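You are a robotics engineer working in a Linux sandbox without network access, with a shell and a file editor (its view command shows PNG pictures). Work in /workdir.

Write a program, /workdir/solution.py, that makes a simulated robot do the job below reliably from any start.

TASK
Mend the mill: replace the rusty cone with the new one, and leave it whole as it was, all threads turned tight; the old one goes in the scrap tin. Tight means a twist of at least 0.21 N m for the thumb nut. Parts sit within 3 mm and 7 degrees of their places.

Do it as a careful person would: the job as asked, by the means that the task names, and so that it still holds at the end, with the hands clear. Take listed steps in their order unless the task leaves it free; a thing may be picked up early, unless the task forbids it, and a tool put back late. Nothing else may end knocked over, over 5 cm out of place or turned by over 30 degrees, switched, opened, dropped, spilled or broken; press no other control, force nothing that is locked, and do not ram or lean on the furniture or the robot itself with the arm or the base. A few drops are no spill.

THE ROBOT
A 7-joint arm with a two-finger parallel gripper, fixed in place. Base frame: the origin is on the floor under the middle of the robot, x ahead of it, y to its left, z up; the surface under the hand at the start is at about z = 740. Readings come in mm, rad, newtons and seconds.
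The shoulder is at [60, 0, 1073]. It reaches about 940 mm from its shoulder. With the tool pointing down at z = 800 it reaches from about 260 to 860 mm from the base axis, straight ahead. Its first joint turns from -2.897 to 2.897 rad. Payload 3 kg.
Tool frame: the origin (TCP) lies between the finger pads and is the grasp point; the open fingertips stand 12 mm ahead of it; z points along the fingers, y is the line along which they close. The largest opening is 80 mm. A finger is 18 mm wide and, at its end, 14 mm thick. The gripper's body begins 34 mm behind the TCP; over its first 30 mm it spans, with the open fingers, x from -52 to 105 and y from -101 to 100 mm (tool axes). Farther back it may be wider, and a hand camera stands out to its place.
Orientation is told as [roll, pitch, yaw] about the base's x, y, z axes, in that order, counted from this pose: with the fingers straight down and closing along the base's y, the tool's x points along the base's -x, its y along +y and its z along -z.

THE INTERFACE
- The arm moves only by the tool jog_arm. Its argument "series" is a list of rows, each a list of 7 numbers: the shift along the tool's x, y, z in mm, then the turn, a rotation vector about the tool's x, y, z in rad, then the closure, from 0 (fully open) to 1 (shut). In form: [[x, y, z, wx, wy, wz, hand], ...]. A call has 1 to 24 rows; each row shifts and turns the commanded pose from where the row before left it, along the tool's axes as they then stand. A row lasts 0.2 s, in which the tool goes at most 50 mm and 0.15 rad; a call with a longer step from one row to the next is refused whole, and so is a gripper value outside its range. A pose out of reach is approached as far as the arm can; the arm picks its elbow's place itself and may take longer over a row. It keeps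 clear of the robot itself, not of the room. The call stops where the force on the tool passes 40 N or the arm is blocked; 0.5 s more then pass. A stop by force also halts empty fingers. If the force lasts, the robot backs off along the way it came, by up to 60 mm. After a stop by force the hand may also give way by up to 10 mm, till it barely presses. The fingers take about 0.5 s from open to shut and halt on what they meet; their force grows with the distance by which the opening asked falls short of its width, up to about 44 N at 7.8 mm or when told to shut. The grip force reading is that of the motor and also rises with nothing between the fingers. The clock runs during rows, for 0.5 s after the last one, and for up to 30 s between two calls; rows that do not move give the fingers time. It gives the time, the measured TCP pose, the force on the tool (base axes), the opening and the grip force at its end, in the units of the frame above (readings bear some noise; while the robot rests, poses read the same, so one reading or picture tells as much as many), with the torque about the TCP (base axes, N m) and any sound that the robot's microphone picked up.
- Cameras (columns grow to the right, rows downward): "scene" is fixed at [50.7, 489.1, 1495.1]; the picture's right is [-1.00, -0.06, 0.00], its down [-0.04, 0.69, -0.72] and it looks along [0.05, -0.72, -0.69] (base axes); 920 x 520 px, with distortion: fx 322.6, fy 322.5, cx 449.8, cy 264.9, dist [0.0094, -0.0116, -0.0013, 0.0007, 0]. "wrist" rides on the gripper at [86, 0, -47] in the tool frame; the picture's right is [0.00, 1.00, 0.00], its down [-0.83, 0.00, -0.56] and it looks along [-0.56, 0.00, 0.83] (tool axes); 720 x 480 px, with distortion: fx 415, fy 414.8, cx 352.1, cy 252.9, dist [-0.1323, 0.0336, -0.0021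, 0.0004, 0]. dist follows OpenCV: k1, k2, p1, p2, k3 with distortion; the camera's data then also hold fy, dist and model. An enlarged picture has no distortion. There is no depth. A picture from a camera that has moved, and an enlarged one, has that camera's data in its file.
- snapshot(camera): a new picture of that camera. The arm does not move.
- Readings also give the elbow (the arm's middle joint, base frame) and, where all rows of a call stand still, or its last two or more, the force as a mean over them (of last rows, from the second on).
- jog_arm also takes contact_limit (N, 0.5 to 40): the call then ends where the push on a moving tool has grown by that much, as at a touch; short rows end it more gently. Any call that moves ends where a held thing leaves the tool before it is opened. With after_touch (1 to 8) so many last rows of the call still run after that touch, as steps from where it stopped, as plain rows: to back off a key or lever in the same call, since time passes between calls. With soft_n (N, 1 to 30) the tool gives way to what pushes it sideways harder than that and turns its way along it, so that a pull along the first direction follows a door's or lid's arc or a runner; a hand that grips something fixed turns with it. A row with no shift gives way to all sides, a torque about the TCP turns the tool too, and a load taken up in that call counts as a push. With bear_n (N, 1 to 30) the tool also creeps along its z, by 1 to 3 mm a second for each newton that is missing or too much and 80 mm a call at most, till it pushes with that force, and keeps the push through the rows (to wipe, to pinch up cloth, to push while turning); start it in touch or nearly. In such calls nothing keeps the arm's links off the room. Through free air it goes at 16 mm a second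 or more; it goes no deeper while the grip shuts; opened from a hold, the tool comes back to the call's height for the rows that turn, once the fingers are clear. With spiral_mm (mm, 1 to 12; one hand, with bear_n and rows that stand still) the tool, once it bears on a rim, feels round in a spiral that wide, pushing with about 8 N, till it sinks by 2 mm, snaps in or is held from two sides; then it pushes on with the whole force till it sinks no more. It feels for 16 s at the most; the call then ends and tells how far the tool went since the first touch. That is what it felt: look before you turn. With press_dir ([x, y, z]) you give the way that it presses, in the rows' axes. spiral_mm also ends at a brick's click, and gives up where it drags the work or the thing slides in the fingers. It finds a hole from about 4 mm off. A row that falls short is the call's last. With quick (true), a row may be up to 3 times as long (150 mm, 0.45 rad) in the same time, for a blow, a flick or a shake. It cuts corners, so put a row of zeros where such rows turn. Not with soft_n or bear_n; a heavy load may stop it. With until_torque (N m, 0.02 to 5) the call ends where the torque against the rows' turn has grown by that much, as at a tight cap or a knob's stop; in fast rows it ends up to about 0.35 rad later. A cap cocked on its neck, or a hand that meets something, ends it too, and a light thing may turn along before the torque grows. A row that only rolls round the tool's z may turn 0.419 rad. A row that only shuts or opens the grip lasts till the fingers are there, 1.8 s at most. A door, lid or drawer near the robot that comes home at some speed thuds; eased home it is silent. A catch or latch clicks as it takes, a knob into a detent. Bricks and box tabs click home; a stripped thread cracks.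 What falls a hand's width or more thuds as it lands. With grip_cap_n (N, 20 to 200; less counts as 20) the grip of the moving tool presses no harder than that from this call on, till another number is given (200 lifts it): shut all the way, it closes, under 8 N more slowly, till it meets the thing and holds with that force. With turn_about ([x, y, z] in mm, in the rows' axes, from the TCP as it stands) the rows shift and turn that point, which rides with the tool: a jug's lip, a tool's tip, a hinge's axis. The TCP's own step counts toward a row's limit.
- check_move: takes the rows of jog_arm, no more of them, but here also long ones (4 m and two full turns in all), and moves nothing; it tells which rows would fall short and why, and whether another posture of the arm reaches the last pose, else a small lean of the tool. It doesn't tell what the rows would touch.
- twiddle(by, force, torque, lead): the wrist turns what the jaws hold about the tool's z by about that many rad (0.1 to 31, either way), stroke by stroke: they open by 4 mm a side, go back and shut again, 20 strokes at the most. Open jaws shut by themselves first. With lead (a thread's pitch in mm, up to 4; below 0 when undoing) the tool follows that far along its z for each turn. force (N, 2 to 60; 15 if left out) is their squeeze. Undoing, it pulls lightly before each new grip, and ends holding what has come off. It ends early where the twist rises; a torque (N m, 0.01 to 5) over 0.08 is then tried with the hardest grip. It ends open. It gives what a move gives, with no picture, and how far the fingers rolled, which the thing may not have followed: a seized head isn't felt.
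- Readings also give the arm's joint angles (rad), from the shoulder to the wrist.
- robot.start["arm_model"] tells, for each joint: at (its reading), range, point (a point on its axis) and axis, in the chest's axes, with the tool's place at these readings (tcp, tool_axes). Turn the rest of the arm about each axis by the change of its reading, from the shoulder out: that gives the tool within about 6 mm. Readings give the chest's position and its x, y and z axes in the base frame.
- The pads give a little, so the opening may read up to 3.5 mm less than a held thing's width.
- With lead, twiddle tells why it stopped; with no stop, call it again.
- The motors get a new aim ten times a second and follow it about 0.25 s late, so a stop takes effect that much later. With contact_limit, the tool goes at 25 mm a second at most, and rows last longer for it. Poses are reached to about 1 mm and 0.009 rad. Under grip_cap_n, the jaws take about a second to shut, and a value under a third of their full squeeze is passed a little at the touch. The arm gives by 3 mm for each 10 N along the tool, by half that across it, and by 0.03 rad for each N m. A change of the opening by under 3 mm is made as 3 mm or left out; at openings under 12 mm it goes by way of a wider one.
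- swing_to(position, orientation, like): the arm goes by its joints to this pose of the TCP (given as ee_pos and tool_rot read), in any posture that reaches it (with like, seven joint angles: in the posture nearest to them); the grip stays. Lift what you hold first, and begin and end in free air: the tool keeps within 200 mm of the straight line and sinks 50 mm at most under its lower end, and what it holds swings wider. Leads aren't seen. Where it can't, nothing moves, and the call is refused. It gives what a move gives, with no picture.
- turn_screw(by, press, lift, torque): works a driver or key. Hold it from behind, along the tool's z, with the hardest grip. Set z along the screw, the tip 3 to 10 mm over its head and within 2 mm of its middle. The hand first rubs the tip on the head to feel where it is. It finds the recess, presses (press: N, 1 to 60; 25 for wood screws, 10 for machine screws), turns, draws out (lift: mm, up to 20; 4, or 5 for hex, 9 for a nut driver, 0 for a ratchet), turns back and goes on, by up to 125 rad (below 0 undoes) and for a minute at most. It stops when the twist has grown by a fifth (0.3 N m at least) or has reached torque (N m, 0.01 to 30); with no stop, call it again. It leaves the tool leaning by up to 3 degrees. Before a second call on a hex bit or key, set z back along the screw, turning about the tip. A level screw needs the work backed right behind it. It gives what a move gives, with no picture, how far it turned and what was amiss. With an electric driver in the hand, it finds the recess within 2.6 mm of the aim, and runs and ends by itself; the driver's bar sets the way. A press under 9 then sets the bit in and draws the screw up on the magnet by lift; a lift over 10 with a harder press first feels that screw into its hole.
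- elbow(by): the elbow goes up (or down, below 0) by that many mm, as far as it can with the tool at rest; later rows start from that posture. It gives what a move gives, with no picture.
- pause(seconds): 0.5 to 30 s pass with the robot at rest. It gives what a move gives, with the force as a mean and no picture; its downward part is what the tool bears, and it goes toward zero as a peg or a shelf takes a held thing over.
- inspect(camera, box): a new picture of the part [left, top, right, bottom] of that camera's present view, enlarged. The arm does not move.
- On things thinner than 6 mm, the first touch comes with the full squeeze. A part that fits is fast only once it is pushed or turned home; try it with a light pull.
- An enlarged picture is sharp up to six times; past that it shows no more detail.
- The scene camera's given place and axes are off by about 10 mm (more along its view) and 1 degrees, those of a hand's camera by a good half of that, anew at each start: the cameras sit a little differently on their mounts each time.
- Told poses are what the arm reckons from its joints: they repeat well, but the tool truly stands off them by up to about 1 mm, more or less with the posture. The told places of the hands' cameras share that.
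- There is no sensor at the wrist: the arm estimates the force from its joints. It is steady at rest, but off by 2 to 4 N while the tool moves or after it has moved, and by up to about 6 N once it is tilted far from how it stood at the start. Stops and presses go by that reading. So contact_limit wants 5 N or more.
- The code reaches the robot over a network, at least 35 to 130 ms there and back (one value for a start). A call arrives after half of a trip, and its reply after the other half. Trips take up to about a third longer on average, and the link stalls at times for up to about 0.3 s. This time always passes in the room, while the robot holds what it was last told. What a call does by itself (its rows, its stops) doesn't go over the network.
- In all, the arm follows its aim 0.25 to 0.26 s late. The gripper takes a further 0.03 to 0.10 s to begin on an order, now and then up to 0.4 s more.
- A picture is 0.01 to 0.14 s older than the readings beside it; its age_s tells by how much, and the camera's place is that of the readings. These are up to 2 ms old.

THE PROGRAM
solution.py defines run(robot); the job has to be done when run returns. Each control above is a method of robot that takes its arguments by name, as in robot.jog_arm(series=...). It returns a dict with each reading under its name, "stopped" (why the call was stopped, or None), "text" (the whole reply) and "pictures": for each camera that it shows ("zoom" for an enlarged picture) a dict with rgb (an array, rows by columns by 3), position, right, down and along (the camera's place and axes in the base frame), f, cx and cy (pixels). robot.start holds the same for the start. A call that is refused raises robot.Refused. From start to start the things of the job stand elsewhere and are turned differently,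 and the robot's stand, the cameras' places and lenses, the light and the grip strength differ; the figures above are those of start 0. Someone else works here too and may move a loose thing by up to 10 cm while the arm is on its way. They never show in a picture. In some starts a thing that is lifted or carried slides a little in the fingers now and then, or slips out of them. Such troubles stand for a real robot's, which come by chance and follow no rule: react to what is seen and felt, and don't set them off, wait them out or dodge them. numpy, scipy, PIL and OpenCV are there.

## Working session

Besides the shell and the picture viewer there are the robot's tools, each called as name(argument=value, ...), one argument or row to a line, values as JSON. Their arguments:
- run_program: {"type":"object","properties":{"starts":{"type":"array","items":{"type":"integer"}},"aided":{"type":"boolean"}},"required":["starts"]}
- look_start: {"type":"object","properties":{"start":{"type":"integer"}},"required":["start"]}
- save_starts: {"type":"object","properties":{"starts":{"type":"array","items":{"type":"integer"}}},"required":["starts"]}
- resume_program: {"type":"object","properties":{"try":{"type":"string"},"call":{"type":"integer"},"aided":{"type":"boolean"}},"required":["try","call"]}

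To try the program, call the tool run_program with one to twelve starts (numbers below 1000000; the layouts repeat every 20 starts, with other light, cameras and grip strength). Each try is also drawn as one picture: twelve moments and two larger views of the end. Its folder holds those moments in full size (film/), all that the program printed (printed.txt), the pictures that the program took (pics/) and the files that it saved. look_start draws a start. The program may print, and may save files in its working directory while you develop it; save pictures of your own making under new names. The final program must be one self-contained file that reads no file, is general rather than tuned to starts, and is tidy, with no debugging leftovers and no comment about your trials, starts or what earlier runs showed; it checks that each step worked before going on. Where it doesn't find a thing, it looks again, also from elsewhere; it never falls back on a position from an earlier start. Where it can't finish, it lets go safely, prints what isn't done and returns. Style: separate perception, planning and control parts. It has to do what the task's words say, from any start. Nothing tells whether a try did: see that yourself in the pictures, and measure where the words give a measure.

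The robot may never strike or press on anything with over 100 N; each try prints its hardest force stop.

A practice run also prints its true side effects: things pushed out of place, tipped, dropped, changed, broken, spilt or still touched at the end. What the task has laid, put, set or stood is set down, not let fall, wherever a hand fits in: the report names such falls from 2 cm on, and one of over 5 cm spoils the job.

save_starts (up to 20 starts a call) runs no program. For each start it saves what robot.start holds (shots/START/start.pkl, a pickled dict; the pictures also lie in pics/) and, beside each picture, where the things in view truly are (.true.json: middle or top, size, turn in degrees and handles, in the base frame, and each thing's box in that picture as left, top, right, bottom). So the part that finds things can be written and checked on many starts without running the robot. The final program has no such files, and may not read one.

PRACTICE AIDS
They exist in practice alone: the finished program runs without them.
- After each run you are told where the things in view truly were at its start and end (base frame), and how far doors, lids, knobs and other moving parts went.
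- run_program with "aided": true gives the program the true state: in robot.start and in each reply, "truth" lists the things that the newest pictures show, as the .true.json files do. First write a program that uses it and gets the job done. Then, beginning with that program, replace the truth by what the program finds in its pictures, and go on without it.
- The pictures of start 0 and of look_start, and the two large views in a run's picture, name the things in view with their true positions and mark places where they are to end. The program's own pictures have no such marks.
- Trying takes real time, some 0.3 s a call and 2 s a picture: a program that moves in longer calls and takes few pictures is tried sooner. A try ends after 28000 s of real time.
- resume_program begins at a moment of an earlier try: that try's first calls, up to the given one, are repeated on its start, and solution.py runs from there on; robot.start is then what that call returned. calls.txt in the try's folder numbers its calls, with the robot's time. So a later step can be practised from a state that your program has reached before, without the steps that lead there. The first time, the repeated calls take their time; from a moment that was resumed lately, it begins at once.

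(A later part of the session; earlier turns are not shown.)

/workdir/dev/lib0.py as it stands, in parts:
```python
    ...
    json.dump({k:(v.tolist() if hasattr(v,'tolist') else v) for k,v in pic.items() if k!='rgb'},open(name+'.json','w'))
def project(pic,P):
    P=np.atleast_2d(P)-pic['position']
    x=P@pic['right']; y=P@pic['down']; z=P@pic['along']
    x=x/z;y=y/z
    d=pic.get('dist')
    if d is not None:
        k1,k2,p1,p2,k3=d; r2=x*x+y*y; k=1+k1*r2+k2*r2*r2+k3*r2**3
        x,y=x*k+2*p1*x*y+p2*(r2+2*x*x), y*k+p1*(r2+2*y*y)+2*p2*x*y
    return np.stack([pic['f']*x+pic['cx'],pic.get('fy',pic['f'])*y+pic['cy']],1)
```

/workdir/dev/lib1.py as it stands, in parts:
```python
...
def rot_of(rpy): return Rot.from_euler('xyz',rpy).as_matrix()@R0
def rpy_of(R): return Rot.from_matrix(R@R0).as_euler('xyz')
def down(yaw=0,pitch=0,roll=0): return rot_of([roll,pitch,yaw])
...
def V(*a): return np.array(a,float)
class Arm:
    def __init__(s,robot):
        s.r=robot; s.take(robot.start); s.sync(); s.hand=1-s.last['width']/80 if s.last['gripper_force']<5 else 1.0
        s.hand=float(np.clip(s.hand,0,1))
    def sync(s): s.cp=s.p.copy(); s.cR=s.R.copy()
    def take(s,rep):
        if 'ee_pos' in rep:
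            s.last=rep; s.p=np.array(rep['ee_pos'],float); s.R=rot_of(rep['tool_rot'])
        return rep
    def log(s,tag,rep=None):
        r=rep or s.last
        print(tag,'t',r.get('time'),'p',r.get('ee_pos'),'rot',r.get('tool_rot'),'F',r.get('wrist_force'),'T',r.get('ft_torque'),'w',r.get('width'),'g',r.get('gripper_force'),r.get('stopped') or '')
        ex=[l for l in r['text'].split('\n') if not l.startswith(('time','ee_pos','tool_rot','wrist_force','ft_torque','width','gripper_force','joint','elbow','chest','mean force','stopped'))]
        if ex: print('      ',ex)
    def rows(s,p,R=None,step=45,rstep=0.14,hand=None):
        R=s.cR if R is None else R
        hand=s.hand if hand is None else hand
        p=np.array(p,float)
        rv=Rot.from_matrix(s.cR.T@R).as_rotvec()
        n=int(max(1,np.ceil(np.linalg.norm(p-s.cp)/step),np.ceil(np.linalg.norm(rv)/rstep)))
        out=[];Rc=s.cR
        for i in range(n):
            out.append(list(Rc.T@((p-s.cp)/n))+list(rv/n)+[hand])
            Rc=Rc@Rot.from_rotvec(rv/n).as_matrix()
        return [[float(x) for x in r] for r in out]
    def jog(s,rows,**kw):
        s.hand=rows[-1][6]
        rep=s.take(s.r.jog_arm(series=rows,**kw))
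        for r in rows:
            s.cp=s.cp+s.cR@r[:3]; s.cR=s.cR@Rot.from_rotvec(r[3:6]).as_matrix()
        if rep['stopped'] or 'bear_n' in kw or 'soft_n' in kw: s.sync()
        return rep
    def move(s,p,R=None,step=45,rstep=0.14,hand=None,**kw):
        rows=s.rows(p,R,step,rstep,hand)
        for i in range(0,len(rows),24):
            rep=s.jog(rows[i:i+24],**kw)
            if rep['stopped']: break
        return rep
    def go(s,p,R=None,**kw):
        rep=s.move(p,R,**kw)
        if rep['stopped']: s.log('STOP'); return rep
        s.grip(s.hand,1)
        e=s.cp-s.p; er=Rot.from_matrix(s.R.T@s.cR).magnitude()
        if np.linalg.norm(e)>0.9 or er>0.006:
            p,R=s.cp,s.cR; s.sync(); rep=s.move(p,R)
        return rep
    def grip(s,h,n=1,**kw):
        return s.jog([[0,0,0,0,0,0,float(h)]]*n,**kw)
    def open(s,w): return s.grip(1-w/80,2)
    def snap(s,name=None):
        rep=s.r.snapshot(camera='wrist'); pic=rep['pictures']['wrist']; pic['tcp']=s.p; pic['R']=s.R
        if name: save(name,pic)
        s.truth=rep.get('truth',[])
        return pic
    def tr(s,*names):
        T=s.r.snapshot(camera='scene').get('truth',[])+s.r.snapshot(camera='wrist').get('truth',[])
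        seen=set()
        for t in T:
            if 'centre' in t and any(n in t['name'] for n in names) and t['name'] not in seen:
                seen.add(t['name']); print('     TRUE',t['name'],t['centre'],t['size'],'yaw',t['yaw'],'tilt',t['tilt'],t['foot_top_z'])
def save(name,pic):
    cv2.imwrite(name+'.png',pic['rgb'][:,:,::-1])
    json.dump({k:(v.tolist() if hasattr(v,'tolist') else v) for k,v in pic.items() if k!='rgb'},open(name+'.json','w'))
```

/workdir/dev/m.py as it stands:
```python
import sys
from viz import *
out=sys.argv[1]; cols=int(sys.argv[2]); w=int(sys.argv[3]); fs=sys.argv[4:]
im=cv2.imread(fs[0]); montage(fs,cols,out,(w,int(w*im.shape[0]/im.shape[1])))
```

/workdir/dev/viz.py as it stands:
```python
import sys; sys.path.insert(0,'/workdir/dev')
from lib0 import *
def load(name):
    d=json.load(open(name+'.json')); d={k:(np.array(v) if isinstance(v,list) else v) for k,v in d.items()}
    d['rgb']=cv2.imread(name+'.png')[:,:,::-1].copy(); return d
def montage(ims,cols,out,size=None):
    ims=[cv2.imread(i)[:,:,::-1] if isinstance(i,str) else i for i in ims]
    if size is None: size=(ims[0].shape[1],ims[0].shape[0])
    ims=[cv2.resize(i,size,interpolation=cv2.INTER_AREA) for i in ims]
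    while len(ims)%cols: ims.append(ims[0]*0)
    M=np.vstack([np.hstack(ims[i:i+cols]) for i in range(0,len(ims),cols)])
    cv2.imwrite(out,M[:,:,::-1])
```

```bash
cd /workdir; python3 - <<'E'
s=open('dev/lib1.py').read()
a=s.index('class Arm'); b=s.index('def save(')
new='''class Arm:
    def __init__(s,robot):
        s.r=robot; s.take(robot.start); s.sync(); s.hand=1-s.last['width']/80 if s.last['gripper_force']<5 else 1.0
        s.hand=float(np.clip(s.hand,0,1))
    def sync(s): s.cp=s.p.copy(); s.ca=s.a.copy()
    def take(s,rep):
        if 'ee_pos' in rep:
            s.last=rep; s.p=np.array(rep['ee_pos'],float); s.R=rot_of(rep['tool_rot'])
            s.a=np.array(rep['tool_rot'],float); s.q=np.array(rep['joint angles'])
            y=np.arctan2(s.p[1],s.p[0]-60)-s.q[6]
            s.a[2]+=2*np.pi*np.round((y-s.a[2])/(2*np.pi))
        return rep
    def log(s,tag,rep=None):
        r=rep or s.last
        print(tag,'t',r.get('time'),r.get('ee_pos'),r.get('tool_rot'),'F',r.get('wrist_force'),'w',r.get('width'),'g',r.get('gripper_force'),(r.get('stopped') or '')[:110])
        ex=[l for l in r['text'].split('\\n') if not l.startswith(('time','ee_pos','tool_rot','wrist_force','ft_torque','width','gripper_force','joint','elbow','chest','mean force','stopped','stops so'))]
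        if ex: print('      ',ex)
    def move(s,p,a=None,step=45,rstep=0.14,hand=None,still=0,**kw):
        a=s.ca if a is None else np.array(a,float); p=np.array(p,float)
        if hand is not None: s.hand=hand
        n=int(max(1,np.ceil(np.linalg.norm(p-s.cp)/step),np.ceil(np.linalg.norm(a-s.ca)/rstep)))
        rows=[]
        for i in range(n):
            A=rot_of(s.ca+(a-s.ca)*i/n); B=rot_of(s.ca+(a-s.ca)*(i+1)/n)
            rows.append([float(x) for x in list(A.T@(p-s.cp)/n)+list(Rot.from_matrix(A.T@B).as_rotvec())+[s.hand]])
        rows+=[[0,0,0,0,0,0,s.hand]]*still
        for i in range(0,len(rows),24):
            rep=s.take(s.r.jog_arm(series=rows[i:i+24],**kw))
            if rep['stopped']: break
        s.cp,s.ca=p,a
        if rep['stopped'] or 'bear_n' in kw or 'soft_n' in kw: s.sync()
        return rep
    def go(s,p,a=None,**kw):
        rep=s.move(p,a,still=1,**kw)
        if rep['stopped']: s.log('STOP'); raise RuntimeError('stop')
        e=s.cp-s.p; er=np.linalg.norm(s.ca-s.a)
        if np.linalg.norm(e)>4 or er>0.05: s.log('SHORT'); print(s.q); raise RuntimeError('short')
        if np.linalg.norm(e)>0.9 or er>0.008:
            print('   (corr',e.round(1),round(er,3),')')
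            p,a=s.cp,s.ca; s.sync(); rep=s.move(p,a,still=1)
        return rep
    def grip(s,h,n=1,**kw):
        s.hand=float(h)
        return s.take(s.r.jog_arm(series=[[0,0,0,0,0,0,float(h)]]*n,**kw))
    def open(s,w): return s.grip(1-w/80,2)
    def snap(s,name=None):
        rep=s.r.snapshot(camera='wrist'); pic=rep['pictures']['wrist']; pic['tcp']=s.p; pic['R']=s.R
        if name: save(name,pic)
        s.truth=rep.get('truth',[])
        return pic
    def zoom(s,name,P,half,cam='scene'):
        base=s.r.start['pictures'].get(cam) if cam=='scene' else None
        if base is None: base=s.r.snapshot(camera=cam)['pictures'][cam]
        c=project(base,P)[0]; h=half*base['f']/((P-base['position'])@base['along'])
        H,W=base['rgb'].shape[:2]
        rep=s.r.inspect(camera=cam,box=[int(max(0,c[0]-h)),int(max(0,c[1]-h)),int(min(W,c[0]+h)),int(min(H,c[1]+h))])
        pic=rep['pictures']['zoom']; pic['tcp']=s.p; pic['R']=s.R; save(name,pic); return pic
    def tr(s,*names):
        T=s.r.snapshot(camera='scene').get('truth',[])+s.r.snapshot(camera='wrist').get('truth',[])
        seen=set()
        for t in T:
            if 'centre' in t and any(n in t['name'] for n in names) and t['name'] not in seen:
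                seen.add(t['name']); print('     TRUE',t['name'],t['centre'],t['size'],'yaw',t['yaw'],'tilt',t['tilt'],t['foot_top_z'])
'''
l0=open('dev/lib0.py').read()
open('dev/lib1.py','w').write(s[:a]+new+s[b:]+l0[l0.index('def project'):])
E
cat > dev/e1.py <<'E'
H=np.pi/2
def put(a,xy,z,w,ang=None,top=990):
    a.go([a.cp[0],a.cp[1],top]); a.go([*xy,top],ang); a.go([*xy,z+12]); a.move([*xy,z-6],step=3,contact_limit=6); a.log('down')
    a.open(w); a.go([*xy,z+70],step=25); a.go([*xy,top])
def run(robot):
    a=Arm(robot); a.hand=1
    M=V(660,225,0); print(a.a)
    a.move(a.p+[0,0,30],step=10,contact_limit=8); a.log('lift')
    put(a,(480,300),751,50,[0,0,H]); a.tr('nut')
    a.go(M+[0,0,990],[0,0,H]); a.zoom('c0z',M+[0,-20,905],50,'wrist')
    a.go(M+[0,0,930],hand=0.45);a.go(M+[0,0,911],step=8); a.log('crank'); a.grip(1,2,grip_cap_n=30); a.log('grip'); a.tr('crank'); a.snap('c1')
    a.move(M+[0,0,945],step=5,contact_limit=10); a.log('lift'); a.tr('crank'); a.snap('c2')
    put(a,(400,260),753,44); a.tr('crank')
    a.go(M+[0,0,930],hand=0.45); a.zoom('l0z',M+[0,0,905],40,'wrist'); a.go(M+[0,0,894],step=8); a.log('lid'); a.grip(1,2); a.log('grip'); a.tr('lid'); a.snap('l1')
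    a.move(M+[0,0,955],step=5,contact_limit=10); a.log('lift'); a.tr('lid','hopper'); a.snap('l2')
    put(a,(400,130),760,44); a.tr('lid')
    a.go(M+[0,0,990],[0,0,H]); a.zoom('h0z',M+[0,0,880],50,'wrist'); a.tr('hopper','auger','screw','spring'); print([t['name'] for t in a.snap() and a.truth])
E
cat dev/lib1.py dev/e1.py > solution.py; grep -n twiddle runs/007_start0/calls.txt; sed -n 36,42p runs/007_start0/calls.txt
```

```text
33:33 94.7 s twiddle
34:34 169.7 s twiddle
37:37 216.1 s twiddle
36 169.8 s snapshot
37 216.1 s twiddle
38 216.1 s snapshot
39 216.2 s snapshot
40 216.3 s snapshot
41 218.0 s jog_arm
42 218.1 s snapshot
```

resume_program(
  try="runs/007_start0",
  call=37,
  aided=true,
)

```text
start 0: the program crashed; ended at 257 s after 38 calls; force stops 2, the hardest at 66 N; side effects: none; picture: runs/008_start0/film.png
truly, at the start (base frame, mm): cone middle [734.0, 110.0, 752.0], turned 167.0 degrees; mill housing middle [660.0, 225.0, 814.0], turned -90.0 degrees; seed hopper middle [660.0, 225.0, 852.0], turned -90.0 degrees; hopper lid middle [660.0, 225.0, 886.0], turned -90.0 degrees; mill crank middle [660.0, 194.0, 915.0], turned -90.0 degrees; thumb nut middle [660.0, 225.0, 919.0], turned -90.0 degrees; scrap tin top [727.0, 442.0, 744.0], turned -88.0 degrees; pin cap middle [570.0, -153.0, 748.0], turned -90.0 degrees; red slider middle [605.0, 85.0, 753.0], turned -100.0 degrees; swivel cover middle [571.0, -220.0, 752.0], turned -90.0 degrees; pin cap middle [640.0, -153.0, 748.0], turned -90.0 degrees; yellow slider middle [555.0, -295.0, 753.0], turned -90.0 degrees; pin cap middle [710.0, -153.0, 748.0], turned -90.0 degrees
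truly, at the end (base frame, mm): cone middle [734.0, 110.0, 752.0], turned 167.0 degrees; mill housing middle [660.0, 225.0, 814.0], turned -90.0 degrees; seed hopper middle [660.0, 225.0, 852.0], turned -90.0 degrees; hopper lid middle [660.0, 226.0, 886.0], turned -90.0 degrees; mill crank middle [399.0, 229.0, 757.0], turned -90.0 degrees; thumb nut middle [479.0, 300.0, 749.0], turned 12.0 degrees; scrap tin top [727.0, 442.0, 744.0], turned -88.0 degrees; poppy mill middle [655.0, 225.0, 832.0], turned -90.0 degrees; red slider middle [605.0, 85.0, 753.0], turned -100.0 degrees; scrap tin middle [727.0, 442.0, 751.0], turned -88.0 degrees; mill leaflet middle [916.0, 90.0, 873.0], turned -97.0 degrees; swivel cover middle [425.0, 385.0, 752.0], turned -92.0 degrees; pin cap middle [640.0, -153.0, 748.0], turned -90.0 degrees; pin cap middle [570.0, -153.0, 748.0], turned -90.0 degrees; pin cap middle [710.0, -153.0, 748.0], turned -90.0 degrees
[ 2.00000000e-03 -3.00000000e-03  4.19518531e+00]
lift t 217.8 [659.4, 224.4, 963.1] [0.002, -0.003, -2.088] F [0.4, -1.8, -2.8] w 29.4 g 43.7 
   (corr [-0.6  0.  -0.9] 0.0 )
down t 227.9 [479.6, 300.0, 752.5] [0.004, 0.001, 1.576] F [-0.5, -1.5, 0.5] w 29.4 g 43.8 stopped in row 6: the force on the tool changed by as much as was asked; the commanded pose now lies on the ro
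   (corr [1.2 0.2 0.3] 0.0 )
     TRUE thumb nut [479.0, 300.0, 749.0] [30.0, 30.0, 18.0] yaw 12.0 tilt 0 [740.0, 758.0]
   (corr [-0.4  1.1 -0.3] 0.003 )
   (corr [ 0.8 -1.2  0.2] 0.007 )
crank t 239.4 [660.6, 224.8, 911.5] [-0.001, 0.002, 1.569] F [-1.3, -0.7, 0.2] w 44.5 g 0.0 
grip t 240.9 [660.3, 224.7, 911.5] [-0.001, 0.002, 1.569] F [-1.7, -0.8, -0.2] w 23.4 g 29.0 
     TRUE mill crank [660.0, 193.0, 912.0] [86.0, 24.0, 34.0] yaw -90.0 tilt 8 [890.0, 935.0]
lift t 243.1 [660.1, 224.9, 946.2] [-0.001, 0.002, 1.569] F [-0.8, -1.2, -1.6] w 23.4 g 29.1 
     TRUE mill crank [660.0, 193.0, 947.0] [86.0, 24.0, 34.0] yaw -90.0 tilt 8 [924.0, 969.0]
   (corr [-0.8  0.4 -0.9] 0.003 )
down t 250.6 [399.4, 259.6, 752.5] [0.001, 0.004, 1.569] F [-0.4, -2.9, 0.1] w 23.4 g 29.6 stopped in row 6: the force on the tool passed its limit at 40 N (the readings are from after the stop); the c
     TRUE mill crank [399.0, 229.0, 757.0] [86.0, 24.0, 34.0] yaw -90.0 tilt 0 [740.0, 774.0]
STOP t 256.7 [638.8, 228.0, 935.7] [0.005, 0.004, 1.569] F [-1.4, -1.1, -0.8] w 44.5 g 0.0 stopped in row 7: the force on the tool passed its limit at 66 N (the readings are from after the stop); the c
Traceback (most recent call last):
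  File "solution.py", line 98, in run
    a.go(M+[0,0,930],hand=0.45); a.zoom('l0z',M+[0,0,905],40,'wrist'); a.go(M+[0,0,894],step=8); a.log('lid'); a.grip(1,2); a.log('grip'); a.tr('lid'); a.snap('l1')
    ~~~~^^^^^^^^^^^^^^^^^^^^^^^
  File "solution.py", line 44, in go
    if rep['stopped']: s.log('STOP'); raise RuntimeError('stop')
                                      ^^^^^^^^^^^^^^^^^^^^^^^^^^
RuntimeError: stop
```

```bash
cd /workdir; python3 dev/m.py v/m.png 3 560 runs/008_start0/c0z.png runs/008_start0/c1.png runs/008_start0/c2.png; tail -12 runs/008_start0/calls.txt
```

```text
64 243.3 s snapshot
65 244.3 s jog_arm
66 245.2 s jog_arm
67 247.2 s jog_arm
68 248.9 s jog_arm
69 250.6 s jog_arm
70 251.7 s jog_arm
71 253.1 s jog_arm
72 254.6 s jog_arm
73 254.7 s snapshot
74 254.7 s snapshot
75 256.7 s jog_arm
```

View /workdir/v/m.png

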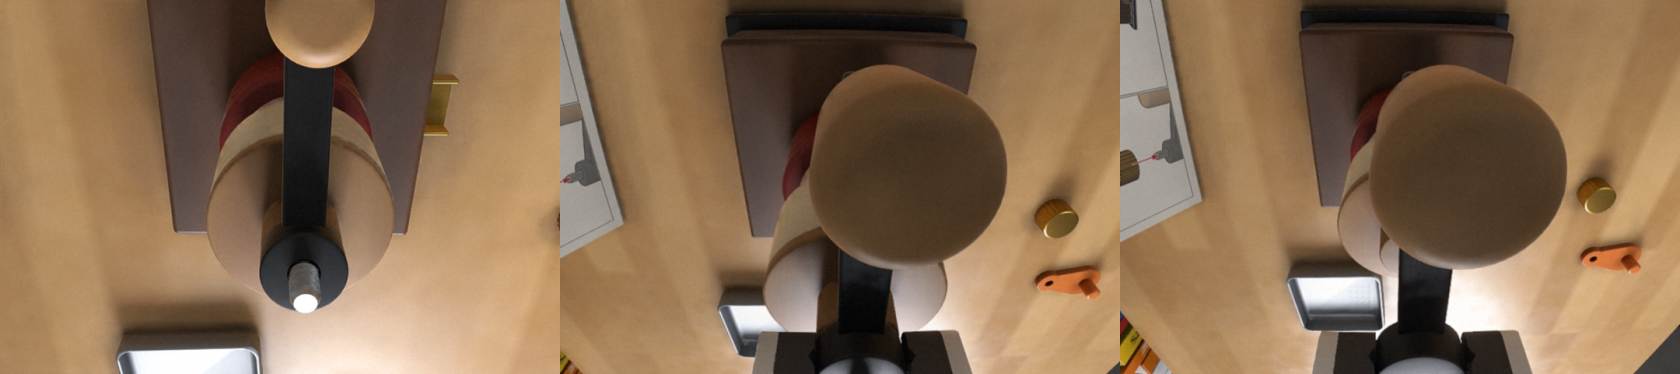

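```bash
cd /workdir; cat > dev/h.py <<'E'
H=np.pi/2
TH=np.radians(42)
def put(a,xy,z,w,ang=None,top=990):
    a.go([a.cp[0],a.cp[1],max(top,a.cp[2])]); a.go([*xy,top],ang); a.go([*xy,z+7]); a.move([*xy,z-5],step=1.2,contact_limit=6); a.log('down')
    a.open(w); a.go([*xy,z+70],step=25); a.go([*xy,top])
E
cat > dev/e1.py <<'E'
def run(robot):
    a=Arm(robot)
    M=V(660,225,0)
    a.go(M+[0,0,990]);a.go(M+[0,0,950],hand=0.45); a.zoom('l0z',M+[0,0,905],35,'wrist'); a.go(M+[0,0,894],step=8); a.log('lid'); a.grip(1,2); a.log('grip'); a.snap('l1')
    a.move(M+[0,0,955],step=5,contact_limit=10); a.log('lift'); a.tr('lid','hopper'); a.snap('l2')
    put(a,(400,130),760,44); a.tr('lid')
    A=[0,TH,H]
    a.go(M+[0,0,990],A,hand=0); a.snap('h0'); print([t for t in a.truth if abs(t.get('centre',[0,0])[1]-225)<3])
    # approach along the tool axis from behind
    z=rot_of(A)[:,2]; fw=V(z[0],z[1],0)/np.hypot(z[0],z[1])
    G=M+[0,0,870]-fw*3
    a.go(G-fw*60+[0,0,120]); a.go(G-fw*60+[0,0,10]); a.snap('h1'); a.go(G,step=10); a.log('hopper'); print(a.q)
    a.grip(1,2); a.log('grip'); a.snap('h2'); a.zoom('s1',a.p+[0,0,40],120)
    a.move(G+[0,0,110],step=5,contact_limit=10); a.log('lift'); a.tr('hopper'); a.snap('h3')
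    put(a,(480,-60),786,80); a.tr('hopper')
    a.go(M+[0,0,990]-fw*60); a.go(M+[0,0,930]-fw*60); a.snap('a0'); print([t for t in a.truth if abs(t.get('centre',[0,0])[1]-225)<3])
E
cat dev/lib1.py dev/h.py dev/e1.py > solution.py
```

```text
(no output)
```

resume_program(
  try="runs/008_start0",
  call=74,
  aided=true,
)

```text
start 0: the program ran to its end; ended at 316 s after 55 calls; force stops 1, the hardest at 40 N; side effects: none; picture: runs/009_start0/film.png
truly, at the start (base frame, mm): cone middle [734.0, 110.0, 752.0], turned 167.0 degrees; mill housing middle [660.0, 225.0, 814.0], turned -90.0 degrees; seed hopper middle [660.0, 225.0, 852.0], turned -90.0 degrees; hopper lid middle [660.0, 225.0, 886.0], turned -90.0 degrees; mill crank middle [660.0, 194.0, 915.0], turned -90.0 degrees; thumb nut middle [660.0, 225.0, 919.0], turned -90.0 degrees; scrap tin top [727.0, 442.0, 744.0], turned -88.0 degrees; pin cap middle [570.0, -153.0, 748.0], turned -90.0 degrees; red slider middle [605.0, 85.0, 753.0], turned -100.0 degrees; swivel cover middle [571.0, -220.0, 752.0], turned -90.0 degrees; pin cap middle [640.0, -153.0, 748.0], turned -90.0 degrees; yellow slider middle [555.0, -295.0, 753.0], turned -90.0 degrees; pin cap middle [710.0, -153.0, 748.0], turned -90.0 degrees
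truly, at the end (base frame, mm): cone middle [734.0, 110.0, 752.0], turned 167.0 degrees; grinding ring middle [662.0, 225.0, 806.0], turned -89.0 degrees; mill housing middle [664.0, 225.0, 816.0], turned -66.0 degrees; feed worm middle [661.0, 225.0, 845.0], turned -90.0 degrees; seed hopper middle [486.0, -61.0, 768.0], turned -65.0 degrees; hopper lid middle [399.0, 130.0, 752.0], turned -90.0 degrees; mill crank middle [399.0, 229.0, 757.0], turned -90.0 degrees; thumb nut middle [479.0, 300.0, 749.0], turned 12.0 degrees; rusty cone middle [661.0, 225.0, 805.0], turned -90.0 degrees; scrap tin top [727.0, 442.0, 744.0], turned -88.0 degrees; poppy mill middle [655.0, 225.0, 832.0], turned -90.0 degrees; scrap tin middle [727.0, 442.0, 751.0], turned -88.0 degrees; red slider middle [605.0, 85.0, 753.0], turned -100.0 degrees; swivel cover middle [425.0, 385.0, 752.0], turned -92.0 degrees; mill leaflet middle [916.0, 90.0, 873.0], turned -97.0 degrees
ed in row 6: the force on the tool changed by as much as was asked; the commanded pose now lies on the ro
   (corr [-0.7 -1.  -0.1] 0.007 )
     TRUE hopper lid [399.0, 130.0, 752.0] [59.0, 59.0, 24.0] yaw -90.0 tilt 0 [740.0, 764.0]
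     TRUE red slider [605.0, 85.0, 753.0] [40.0, 44.0, 26.0] yaw -100.0 tilt 0 [740.0, 766.0]
[{'name': 'mill housing', 'centre': [660.0, 226.0, 814.0], 'size': [63.0, 63.0, 52.0], 'yaw': -90.0, 'tilt': 0, 'foot_top_z': [788.0, 840.0]}, {'name': 'feed worm', 'centre': [660.0, 225.0, 845.0], 'size': [20.0, 20.0, 55.0], 'yaw': -90.0, 'tilt': 0, 'foot_top_z': [817.0, 872.0]}, {'name': 'rusty cone', 'centre': [660.0, 225.0, 805.0], 'size': [40.0, 40.0, 24.0], 'yaw': -90.0, 'tilt': 0, 'foot_top_z': [793.0, 817.0]}, {'name': 'poppy mill', 'centre': [655.0, 225.0, 832.0], 'size': [140.0, 150.0, 183.0], 'yaw': -90.0, 'tilt': 0, 'foot_top_z': [740.0, 923.0]}]
   (corr [-0.7 -0.3 -0.5] 0.004 )
hopper t 289.9 [659.7, 228.3, 869.6] [-0.003, 0.731, 1.569] F [-0.1, -1.0, 1.4] w 80.0 g 0.1 
[ 0.072  0.878  0.639  1.463 -1.033  1.587 -0.581]
grip t 292.3 [659.7, 228.0, 870.1] [0.002, 0.731, 1.571] F [-0.8, -0.6, 1.5] w 58.9 g 25.5 
lift t 297.5 [659.5, 228.5, 978.4] [0.004, 0.73, 1.57] F [-1.5, -1.8, -0.5] w 58.9 g 26.2 
     TRUE seed hopper [660.0, 217.0, 970.0] [59.0, 59.0, 56.0] yaw -65.0 tilt 20 [930.0, 1010.0]
     TRUE hopper lid [399.0, 130.0, 752.0] [59.0, 59.0, 24.0] yaw -90.0 tilt 0 [740.0, 764.0]
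   (corr [ 0.5 -0.2  1.3] 0.004 )
   (corr [-0.6  0.4 -0.7] 0.002 )
down t 307.1 [479.9, -60.2, 781.7] [0.0, 0.74, 1.571] F [-0.4, -1.7, 6.0] w 58.9 g 25.6 
     TRUE seed hopper [486.0, -61.0, 768.0] [59.0, 59.0, 56.0] yaw -65.0 tilt 0 [740.0, 796.0]
     TRUE hopper lid [399.0, 130.0, 752.0] [59.0, 59.0, 24.0] yaw -90.0 tilt 0 [740.0, 764.0]
[{'name': 'grinding ring', 'centre': [662.0, 225.0, 806.0], 'size': [54.0, 54.0, 26.0], 'yaw': -89.0, 'tilt': 0, 'foot_top_z': [793.0, 819.0]}, {'name': 'mill housing', 'centre': [664.0, 225.0, 816.0], 'size': [63.0, 63.0, 52.0], 'yaw': -66.0, 'tilt': 4, 'foot_top_z': [787.0, 845.0]}, {'name': 'feed worm', 'centre': [661.0, 225.0, 845.0], 'size': [20.0, 20.0, 55.0], 'yaw': -90.0, 'tilt': 0, 'foot_top_z': [817.0, 872.0]}, {'name': 'rusty cone', 'centre': [661.0, 225.0, 805.0], 'size': [40.0, 40.0, 24.0], 'yaw': -90.0, 'tilt': 0, 'foot_top_z': [793.0, 817.0]}, {'name': 'poppy mill', 'centre': [655.0, 225.0, 832.0], 'size': [140.0, 150.0, 183.0], 'yaw': -90.0, 'tilt': 0, 'foot_top_z': [740.0, 923.0]}]
```

```bash
cd /workdir; R=runs/009_start0; head -12 $R/printed.txt | cut -c1-200; python3 dev/m.py v/m.png 3 560 $R/l0z.png $R/l1.png $R/l2.png $R/h0.png $R/h1.png $R/h2.png $R/s1.png $R/h3.png $R/a0.png
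```

```text
   (corr [-0.5  0.8  0.3] 0.002 )
   (corr [-0.6  0.4 -2.5] 0.001 )
lid t 261.9 [660.6, 224.6, 896.4] [-0.002, 0.002, 1.569] F [-1.7, -2.1, 10.8] w 44.5 g 0.1 
grip t 263.5 [660.0, 225.3, 896.5] [-0.002, -0.002, 1.571] F [-1.0, -2.0, 10.6] w 23.4 g 26.5 
lift t 266.7 [659.7, 225.6, 952.9] [-0.002, 0.0, 1.571] F [-0.4, -1.6, -3.2] w 23.4 g 26.4 
     TRUE seed hopper [660.0, 225.0, 908.0] [59.0, 59.0, 56.0] yaw -90.0 tilt 0 [880.0, 937.0]
     TRUE hopper lid [660.0, 226.0, 942.0] [59.0, 59.0, 24.0] yaw -90.0 tilt 0 [930.0, 954.0]
     TRUE red slider [605.0, 85.0, 753.0] [40.0, 44.0, 26.0] yaw -100.0 tilt 0 [740.0, 766.0]
   (corr [ 0.2 -0.1  1.6] 0.005 )
   (corr [ 0.2 -1.1 -0.1] 0.011 )
   (corr [-0.6 -1.1  0.1] 0.005 )
down t 276.7 [399.3, 129.6, 762.5] [-0.002, 0.0, 1.571] F [0.0, -2.0, 0.2] w 23.4 g 26.6 stopped in row 6: the force on the tool changed by as much as was asked; the commanded pose now lies on the ro
```

View /workdir/v/m.png

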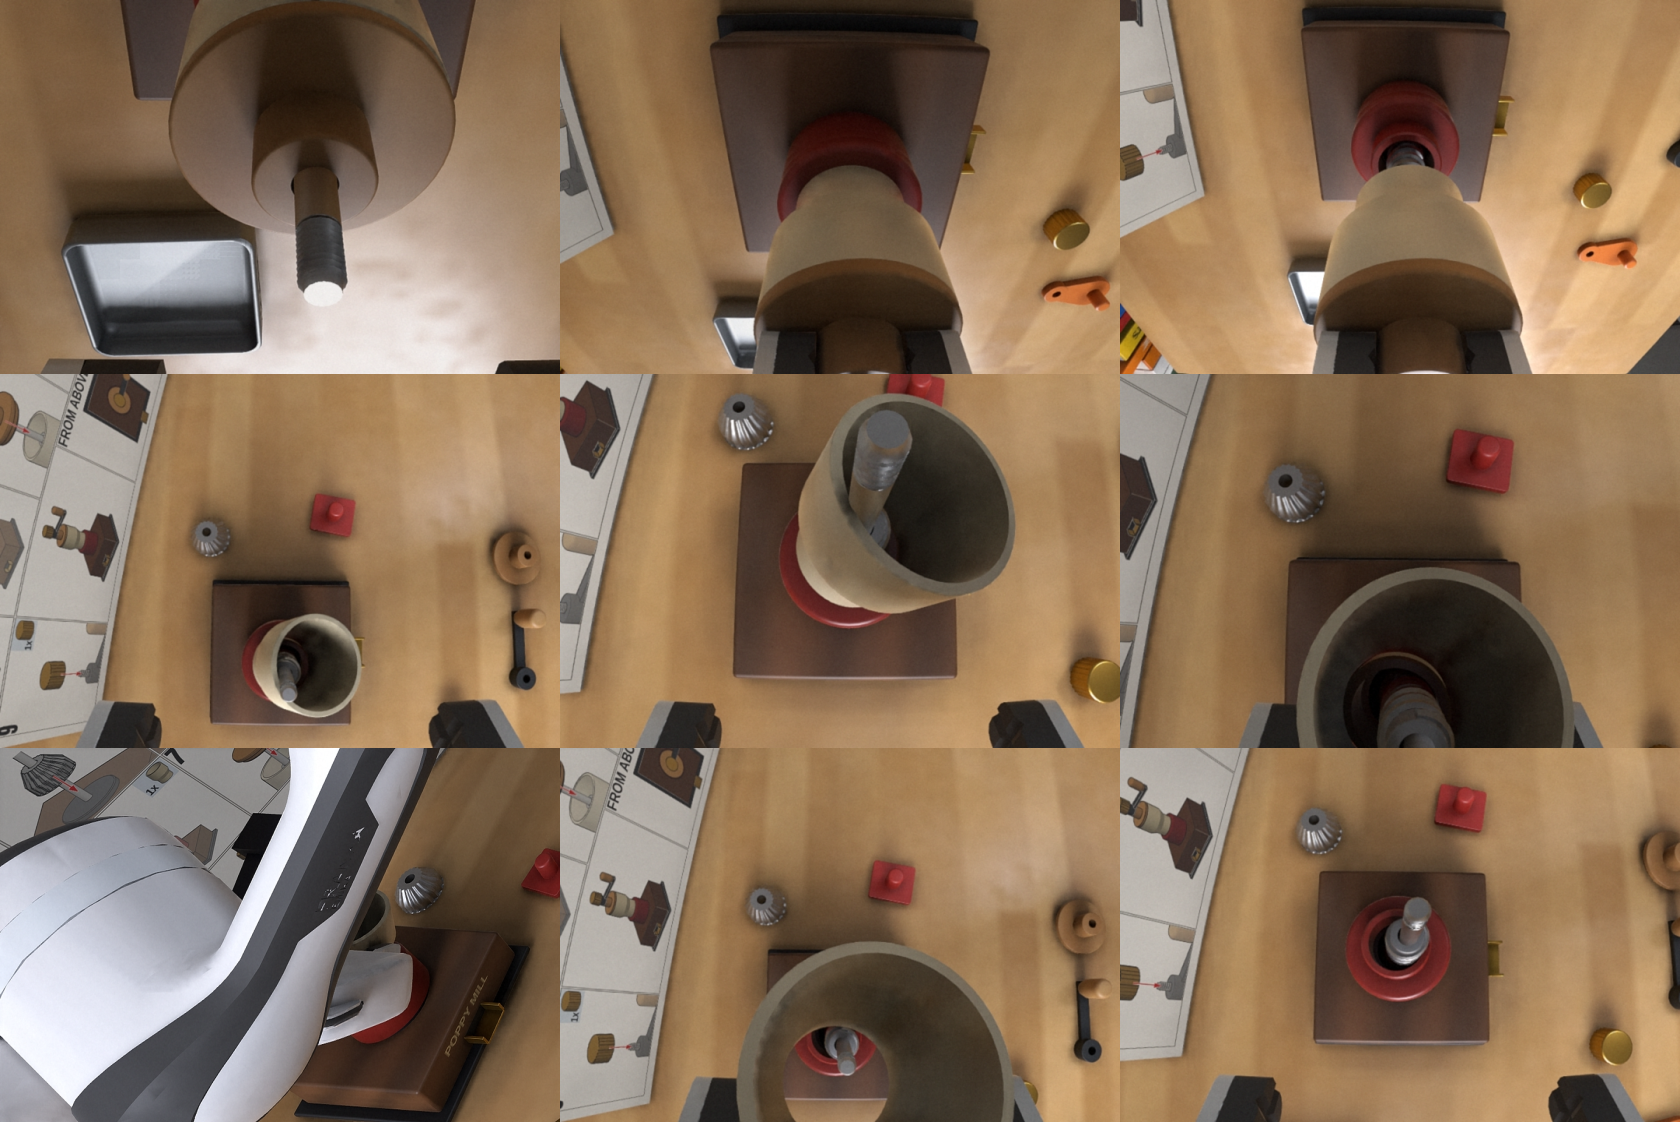

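```bash
cd /workdir; sed -i 's/print(.   (corr.*/pass/' dev/lib1.py; cat >> dev/h.py <<'E'
def tcp_for(P,A): return P-rot_of(A)[:,2]*3
def take(a,M,zc,A,w,name,lift,cap=30):
    z=rot_of(A)[:,2]; fw=V(z[0],z[1],0)/np.hypot(z[0],z[1])
    G=tcp_for(M+[0,0,zc],A)
    a.go([*G[:2],1000],A,hand=1-w/80); a.go([*G[:2],max(G[2]+20,850)],step=20); a.snap(name+'0'); a.move(G,step=2,contact_limit=6); a.log(name)
    a.grip(1,2,grip_cap_n=cap); a.log('grip'); a.snap(name+'1')
    a.move(G+[0,0,15],step=3,contact_limit=15); a.log('lift')
    a.move(G+[0,0,lift],step=8); a.log('lift');a.snap(name+'2')
def puts(a,xy,zc,w,A,top=1000):
    G=tcp_for(V(*xy,zc),A); put(a,G[:2],G[2],w,A,top)
E
cat > dev/e1.py <<'E'
def run(robot):
    a=Arm(robot)
    M=V(660,225,0); A=[0,TH,H]
    a.take(robot.elbow(by=100)); a.log('elbow'); print(a.q); a.sync()
    take(a,M,875,A,76,'hop',115); a.tr('hopper','housing'); print(a.q)
    puts(a,(500,-160),875-84,76,A); a.tr('hopper')
    take(a,M,860,A,40,'worm',120); a.tr('worm','housing')
    puts(a,(500,-60),860-77,40,A); a.tr('worm')
    take(a,M,841,A,56,'hous',150); a.tr('ring','housing')
    puts(a,(500,40),841-48,56,A); a.tr('housing')
    take(a,M,824,A,72,'ring',145); a.tr('ring','rusty')
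    puts(a,(500,160),824-53,72,A); a.tr('ring')
    G=tcp_for(M+[0,0,808],A)
    a.go([*G[:2],1000],A,hand=1-56/80); a.go([*G[:2],850],step=20); a.snap('cone0'); a.move(G,step=1.5,contact_limit=6); a.log('cone'); a.snap('cone1')
E
cat dev/lib1.py dev/h.py dev/e1.py > solution.py
```

```text
(no output)
```

resume_program(
  try="runs/008_start0",
  call=74,
  aided=true,
)

```text
start 0: the program ran to its end; ended at 385 s after 104 calls; force stops 0; side effects: poppymill body is still touched; picture: runs/010_start0/film.png
truly, at the start (base frame, mm): cone middle [734.0, 110.0, 752.0], turned 167.0 degrees; mill housing middle [660.0, 225.0, 814.0], turned -90.0 degrees; seed hopper middle [660.0, 225.0, 852.0], turned -90.0 degrees; hopper lid middle [660.0, 225.0, 886.0], turned -90.0 degrees; mill crank middle [660.0, 194.0, 915.0], turned -90.0 degrees; thumb nut middle [660.0, 225.0, 919.0], turned -90.0 degrees; scrap tin top [727.0, 442.0, 744.0], turned -88.0 degrees; pin cap middle [570.0, -153.0, 748.0], turned -90.0 degrees; red slider middle [605.0, 85.0, 753.0], turned -100.0 degrees; swivel cover middle [571.0, -220.0, 752.0], turned -90.0 degrees; pin cap middle [640.0, -153.0, 748.0], turned -90.0 degrees; yellow slider middle [555.0, -295.0, 753.0], turned -90.0 degrees; pin cap middle [710.0, -153.0, 748.0], turned -90.0 degrees
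truly, at the end (base frame, mm): cone middle [734.0, 110.0, 752.0], turned 167.0 degrees; grinding ring middle [500.0, 160.0, 753.0], turned -90.0 degrees; mill housing middle [501.0, 40.0, 766.0], turned -90.0 degrees; feed worm middle [500.0, -59.0, 767.0], turned -90.0 degrees; seed hopper middle [500.0, -160.0, 768.0], turned -90.0 degrees; hopper lid middle [500.0, -160.0, 802.0], turned -89.0 degrees; mill crank middle [399.0, 229.0, 757.0], turned -90.0 degrees; thumb nut middle [479.0, 300.0, 749.0], turned 12.0 degrees; rusty cone middle [660.0, 225.0, 805.0], turned -90.0 degrees; scrap tin top [727.0, 442.0, 744.0], turned -88.0 degrees; poppy mill middle [655.0, 225.0, 832.0], turned -90.0 degrees; red slider middle [605.0, 85.0, 753.0], turned -100.0 degrees; scrap tin middle [727.0, 442.0, 751.0], turned -88.0 degrees; mill leaflet middle [916.0, 90.0, 873.0], turned -97.0 degrees; swivel cover middle [425.0, 385.0, 752.0], turned -92.0 degrees; pin cap middle [640.0, -153.0, 748.0], turned -90.0 degrees
.5 g 28.6 
lift t 300.0 [659.9, 226.6, 982.6] [0.005, 0.736, 1.57] F [-0.2, -0.7, -0.2] w 19.5 g 28.7 
     TRUE mill housing [660.0, 225.0, 814.0] [63.0, 63.0, 52.0] yaw -90.0 tilt 0 [788.0, 840.0]
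     TRUE feed worm [660.0, 226.0, 964.0] [20.0, 20.0, 55.0] yaw -90.0 tilt 0 [937.0, 992.0]
down t 308.2 [500.0, -58.0, 786.0] [0.0, 0.731, 1.576] F [-0.2, -1.0, 1.6] w 19.5 g 28.6 stopped in row 7: the force on the tool changed by as much as was asked; the commanded pose now lies on the ro
     TRUE feed worm [500.0, -59.0, 767.0] [20.0, 20.0, 55.0] yaw -90.0 tilt 0 [740.0, 795.0]
hous t 321.4 [659.5, 226.9, 843.0] [0.003, 0.737, 1.576] F [1.1, -0.7, 2.3] w 55.4 g 0.0 
grip t 323.1 [659.5, 226.9, 842.8] [0.006, 0.736, 1.578] F [1.2, -0.4, 2.6] w 37.4 g 26.5 
lift t 324.7 [660.1, 226.7, 857.8] [0.005, 0.737, 1.576] F [0.6, -1.5, -0.4] w 37.4 g 26.8 
lift t 328.7 [660.0, 227.1, 993.1] [0.005, 0.736, 1.578] F [-0.1, -2.3, -0.7] w 37.4 g 26.8 
     TRUE grinding ring [660.0, 225.0, 806.0] [54.0, 54.0, 26.0] yaw -90.0 tilt 0 [793.0, 819.0]
     TRUE mill housing [660.0, 225.0, 964.0] [63.0, 63.0, 52.0] yaw -90.0 tilt 0 [938.0, 990.0]
down t 337.8 [500.9, 42.4, 794.6] [-0.002, 0.731, 1.572] F [-0.3, -2.0, 1.0] w 37.4 g 27.0 stopped in row 9: the force on the tool changed by as much as was asked; the commanded pose now lies on the ro
     TRUE mill housing [501.0, 40.0, 766.0] [63.0, 63.0, 52.0] yaw -90.0 tilt 0 [740.0, 792.0]
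ring t 352.8 [659.9, 226.8, 825.9] [-0.005, 0.732, 1.571] F [1.3, -2.4, 2.1] w 72.3 g 0.1 
grip t 354.9 [660.0, 226.9, 826.0] [-0.005, 0.732, 1.572] F [1.1, -2.1, 2.2] w 53.8 g 26.7 
lift t 356.5 [659.8, 227.0, 841.0] [-0.005, 0.729, 1.572] F [0.7, -2.1, -1.1] w 53.8 g 25.8 
lift t 360.4 [659.1, 227.4, 970.7] [-0.005, 0.729, 1.572] F [-0.6, -2.2, -1.7] w 53.8 g 26.3 
     TRUE grinding ring [659.0, 226.0, 951.0] [54.0, 54.0, 26.0] yaw -90.0 tilt 0 [938.0, 964.0]
     TRUE rusty cone [660.0, 225.0, 805.0] [40.0, 40.0, 24.0] yaw -90.0 tilt 0 [793.0, 817.0]
down t 370.0 [500.6, 161.8, 772.8] [0.001, 0.73, 1.576] F [0.1, -2.9, 1.8] w 53.8 g 26.5 stopped in row 9: the force on the tool changed by as much as was asked; the commanded pose now lies on the ro
     TRUE grinding ring [500.0, 160.0, 753.0] [54.0, 54.0, 26.0] yaw -90.0 tilt 0 [740.0, 766.0]
cone t 384.8 [660.8, 227.5, 824.3] [-0.007, 0.729, 1.569] F [0.5, -2.4, 1.9] w 57.6 g 0.1 stopped in row 21: the force on the tool changed by as much as was asked; the commanded pose now lies on the r
```

```bash
cd /workdir; R=runs/010_start0; head -16 $R/printed.txt | cut -c1-170; python3 dev/m.py v/m.png 4 440 $R/hop0.png $R/hop2.png $R/worm0.png $R/worm2.png $R/hous0.png $R/hous2.png $R/ring0.png $R/ring2.png $R/cone0.png $R/cone1.png $R/hous1.png $R/ring1.png; tail -5 $R/calls.txt
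```

```text
elbow t 255.9 [400.1, 260.5, 989.8] [0.002, 0.004, 1.569] F [-1.7, -0.9, -1.1] w 44.5 g 0.1 
       ['out of reach, approached as far as the arm can: row 1']
[ 0.099 -0.283  0.557  2.562  0.197  0.834 -1.063]
hop t 263.5 [659.8, 226.9, 877.4] [0.0, 0.734, 1.569] F [0.5, -1.6, 2.0] w 76.5 g 0.1 
grip t 265.8 [659.8, 226.9, 877.4] [0.002, 0.734, 1.569] F [0.4, -1.5, 2.1] w 58.6 g 26.5 
lift t 267.4 [659.7, 226.9, 891.6] [0.0, 0.734, 1.569] F [-0.4, -0.8, -1.0] w 58.6 g 26.4 
lift t 270.5 [659.3, 227.5, 991.4] [0.002, 0.734, 1.569] F [0.1, -1.5, 0.1] w 58.6 g 26.6 
     TRUE mill housing [660.0, 225.0, 814.0] [63.0, 63.0, 52.0] yaw -90.0 tilt 0 [788.0, 840.0]
     TRUE seed hopper [659.0, 226.0, 966.0] [59.0, 59.0, 56.0] yaw -90.0 tilt 0 [938.0, 994.0]
     TRUE hopper lid [659.0, 226.0, 1000.0] [59.0, 59.0, 24.0] yaw -89.0 tilt 0 [988.0, 1012.0]
[ 0.241  0.635  0.414  1.44  -0.806  1.639 -0.763]
down t 280.5 [500.1, -158.1, 793.4] [0.0, 0.731, 1.573] F [-1.4, -0.8, 2.2] w 58.6 g 27.3 stopped in row 8: the force on the tool changed by as much as was asked; the com
     TRUE seed hopper [500.0, -160.0, 768.0] [59.0, 59.0, 56.0] yaw -90.0 tilt 0 [740.0, 796.0]
     TRUE hopper lid [500.0, -160.0, 802.0] [59.0, 59.0, 24.0] yaw -89.0 tilt 0 [790.0, 814.0]
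worm t 293.5 [660.0, 225.9, 863.0] [0.005, 0.736, 1.57] F [-0.8, -2.2, 2.2] w 40.6 g 0.1 
grip t 295.1 [660.0, 226.0, 863.1] [0.005, 0.736, 1.57] F [-0.7, -2.2, 2.1] w 19.5 g 28.4 
174 379.0 s jog_arm
175 379.9 s jog_arm
176 380.0 s snapshot
177 384.8 s jog_arm
178 384.8 s snapshot
```

View /workdir/v/m.png

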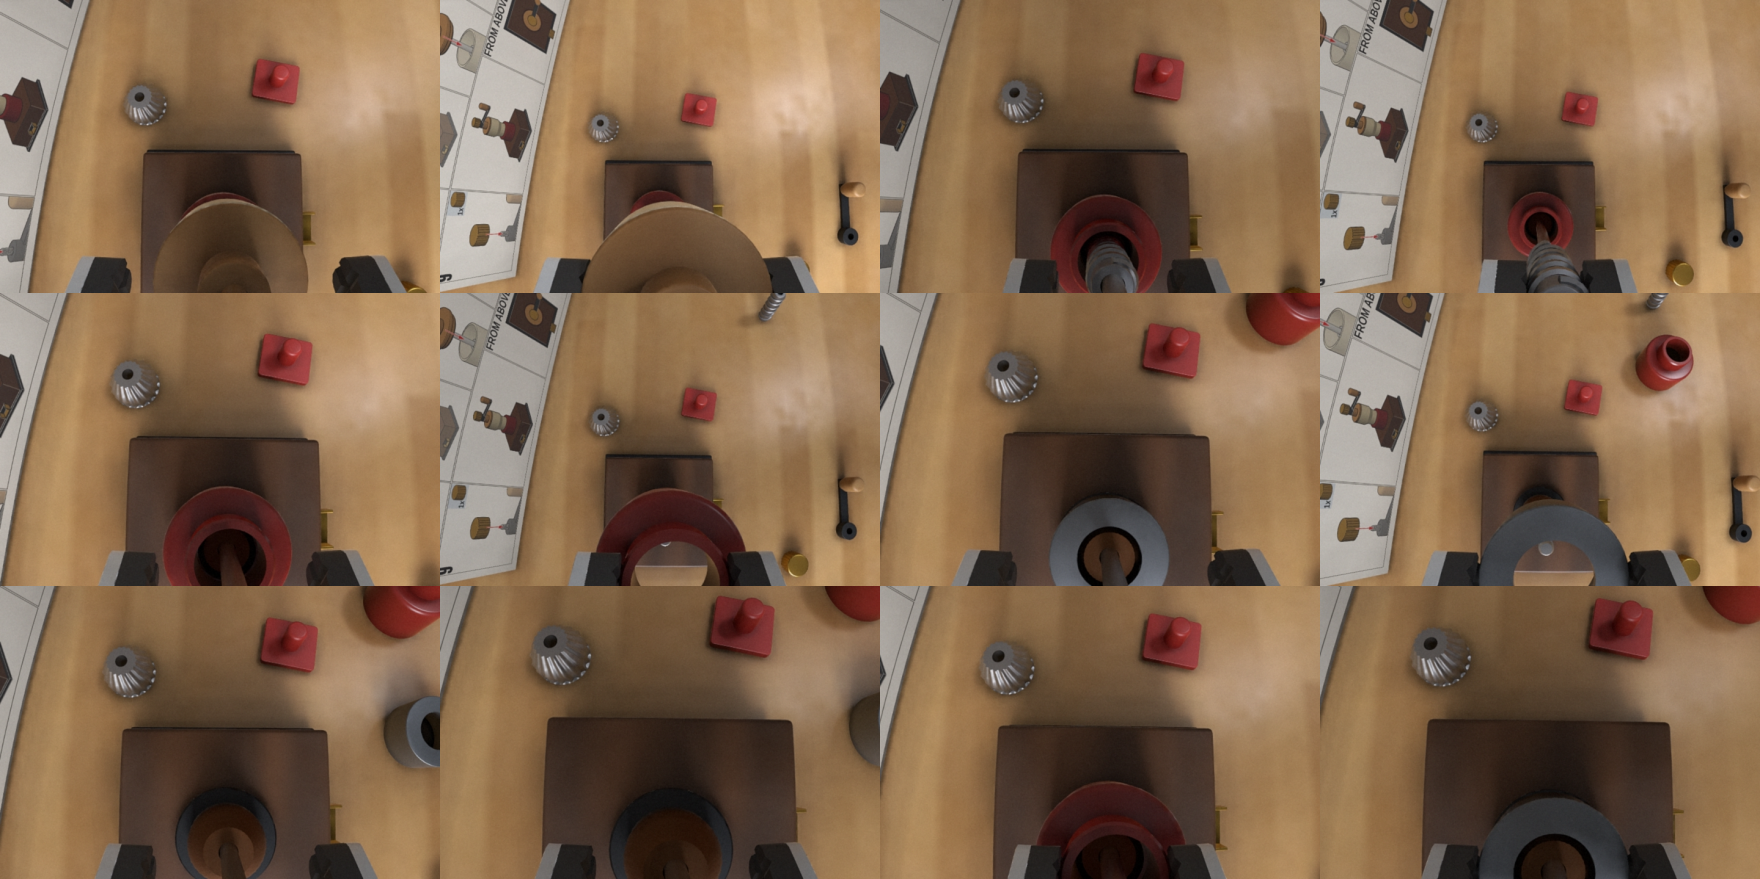

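```bash
cd /workdir; cat >> dev/h.py <<'E'
def lean(yaw,th,uy=0):
    R=Rot.from_euler('z',yaw).as_matrix()@Rot.from_euler('x',uy).as_matrix()@down(0,th)
    r=rpy_of(R); r[2]+=2*np.pi*np.round((yaw-r[2])/(2*np.pi)); return r
E
cat > dev/e1.py <<'E'
def run(robot):
    a=Arm(robot)
    M=V(660,225,0)
    for th,uy in ((42,0.06),(42,0.08),(42,0.10),(42,-0.06),(42,-0.08),(42,-0.10),(38,0),(46,0)):
        A=lean(H,np.radians(th),uy)
        G=tcp_for(M+[0,0,808],A)
        a.go([*a.cp[:2],850],step=10); a.go([*G[:2],850],A,hand=0.2); a.go([*G[:2],836],step=5); a.move(G,step=1.5,contact_limit=6,still=0); a.log(f'{th} {uy}')
E
cat dev/lib1.py dev/h.py dev/e1.py > solution.py
```

```text
(no output)
```

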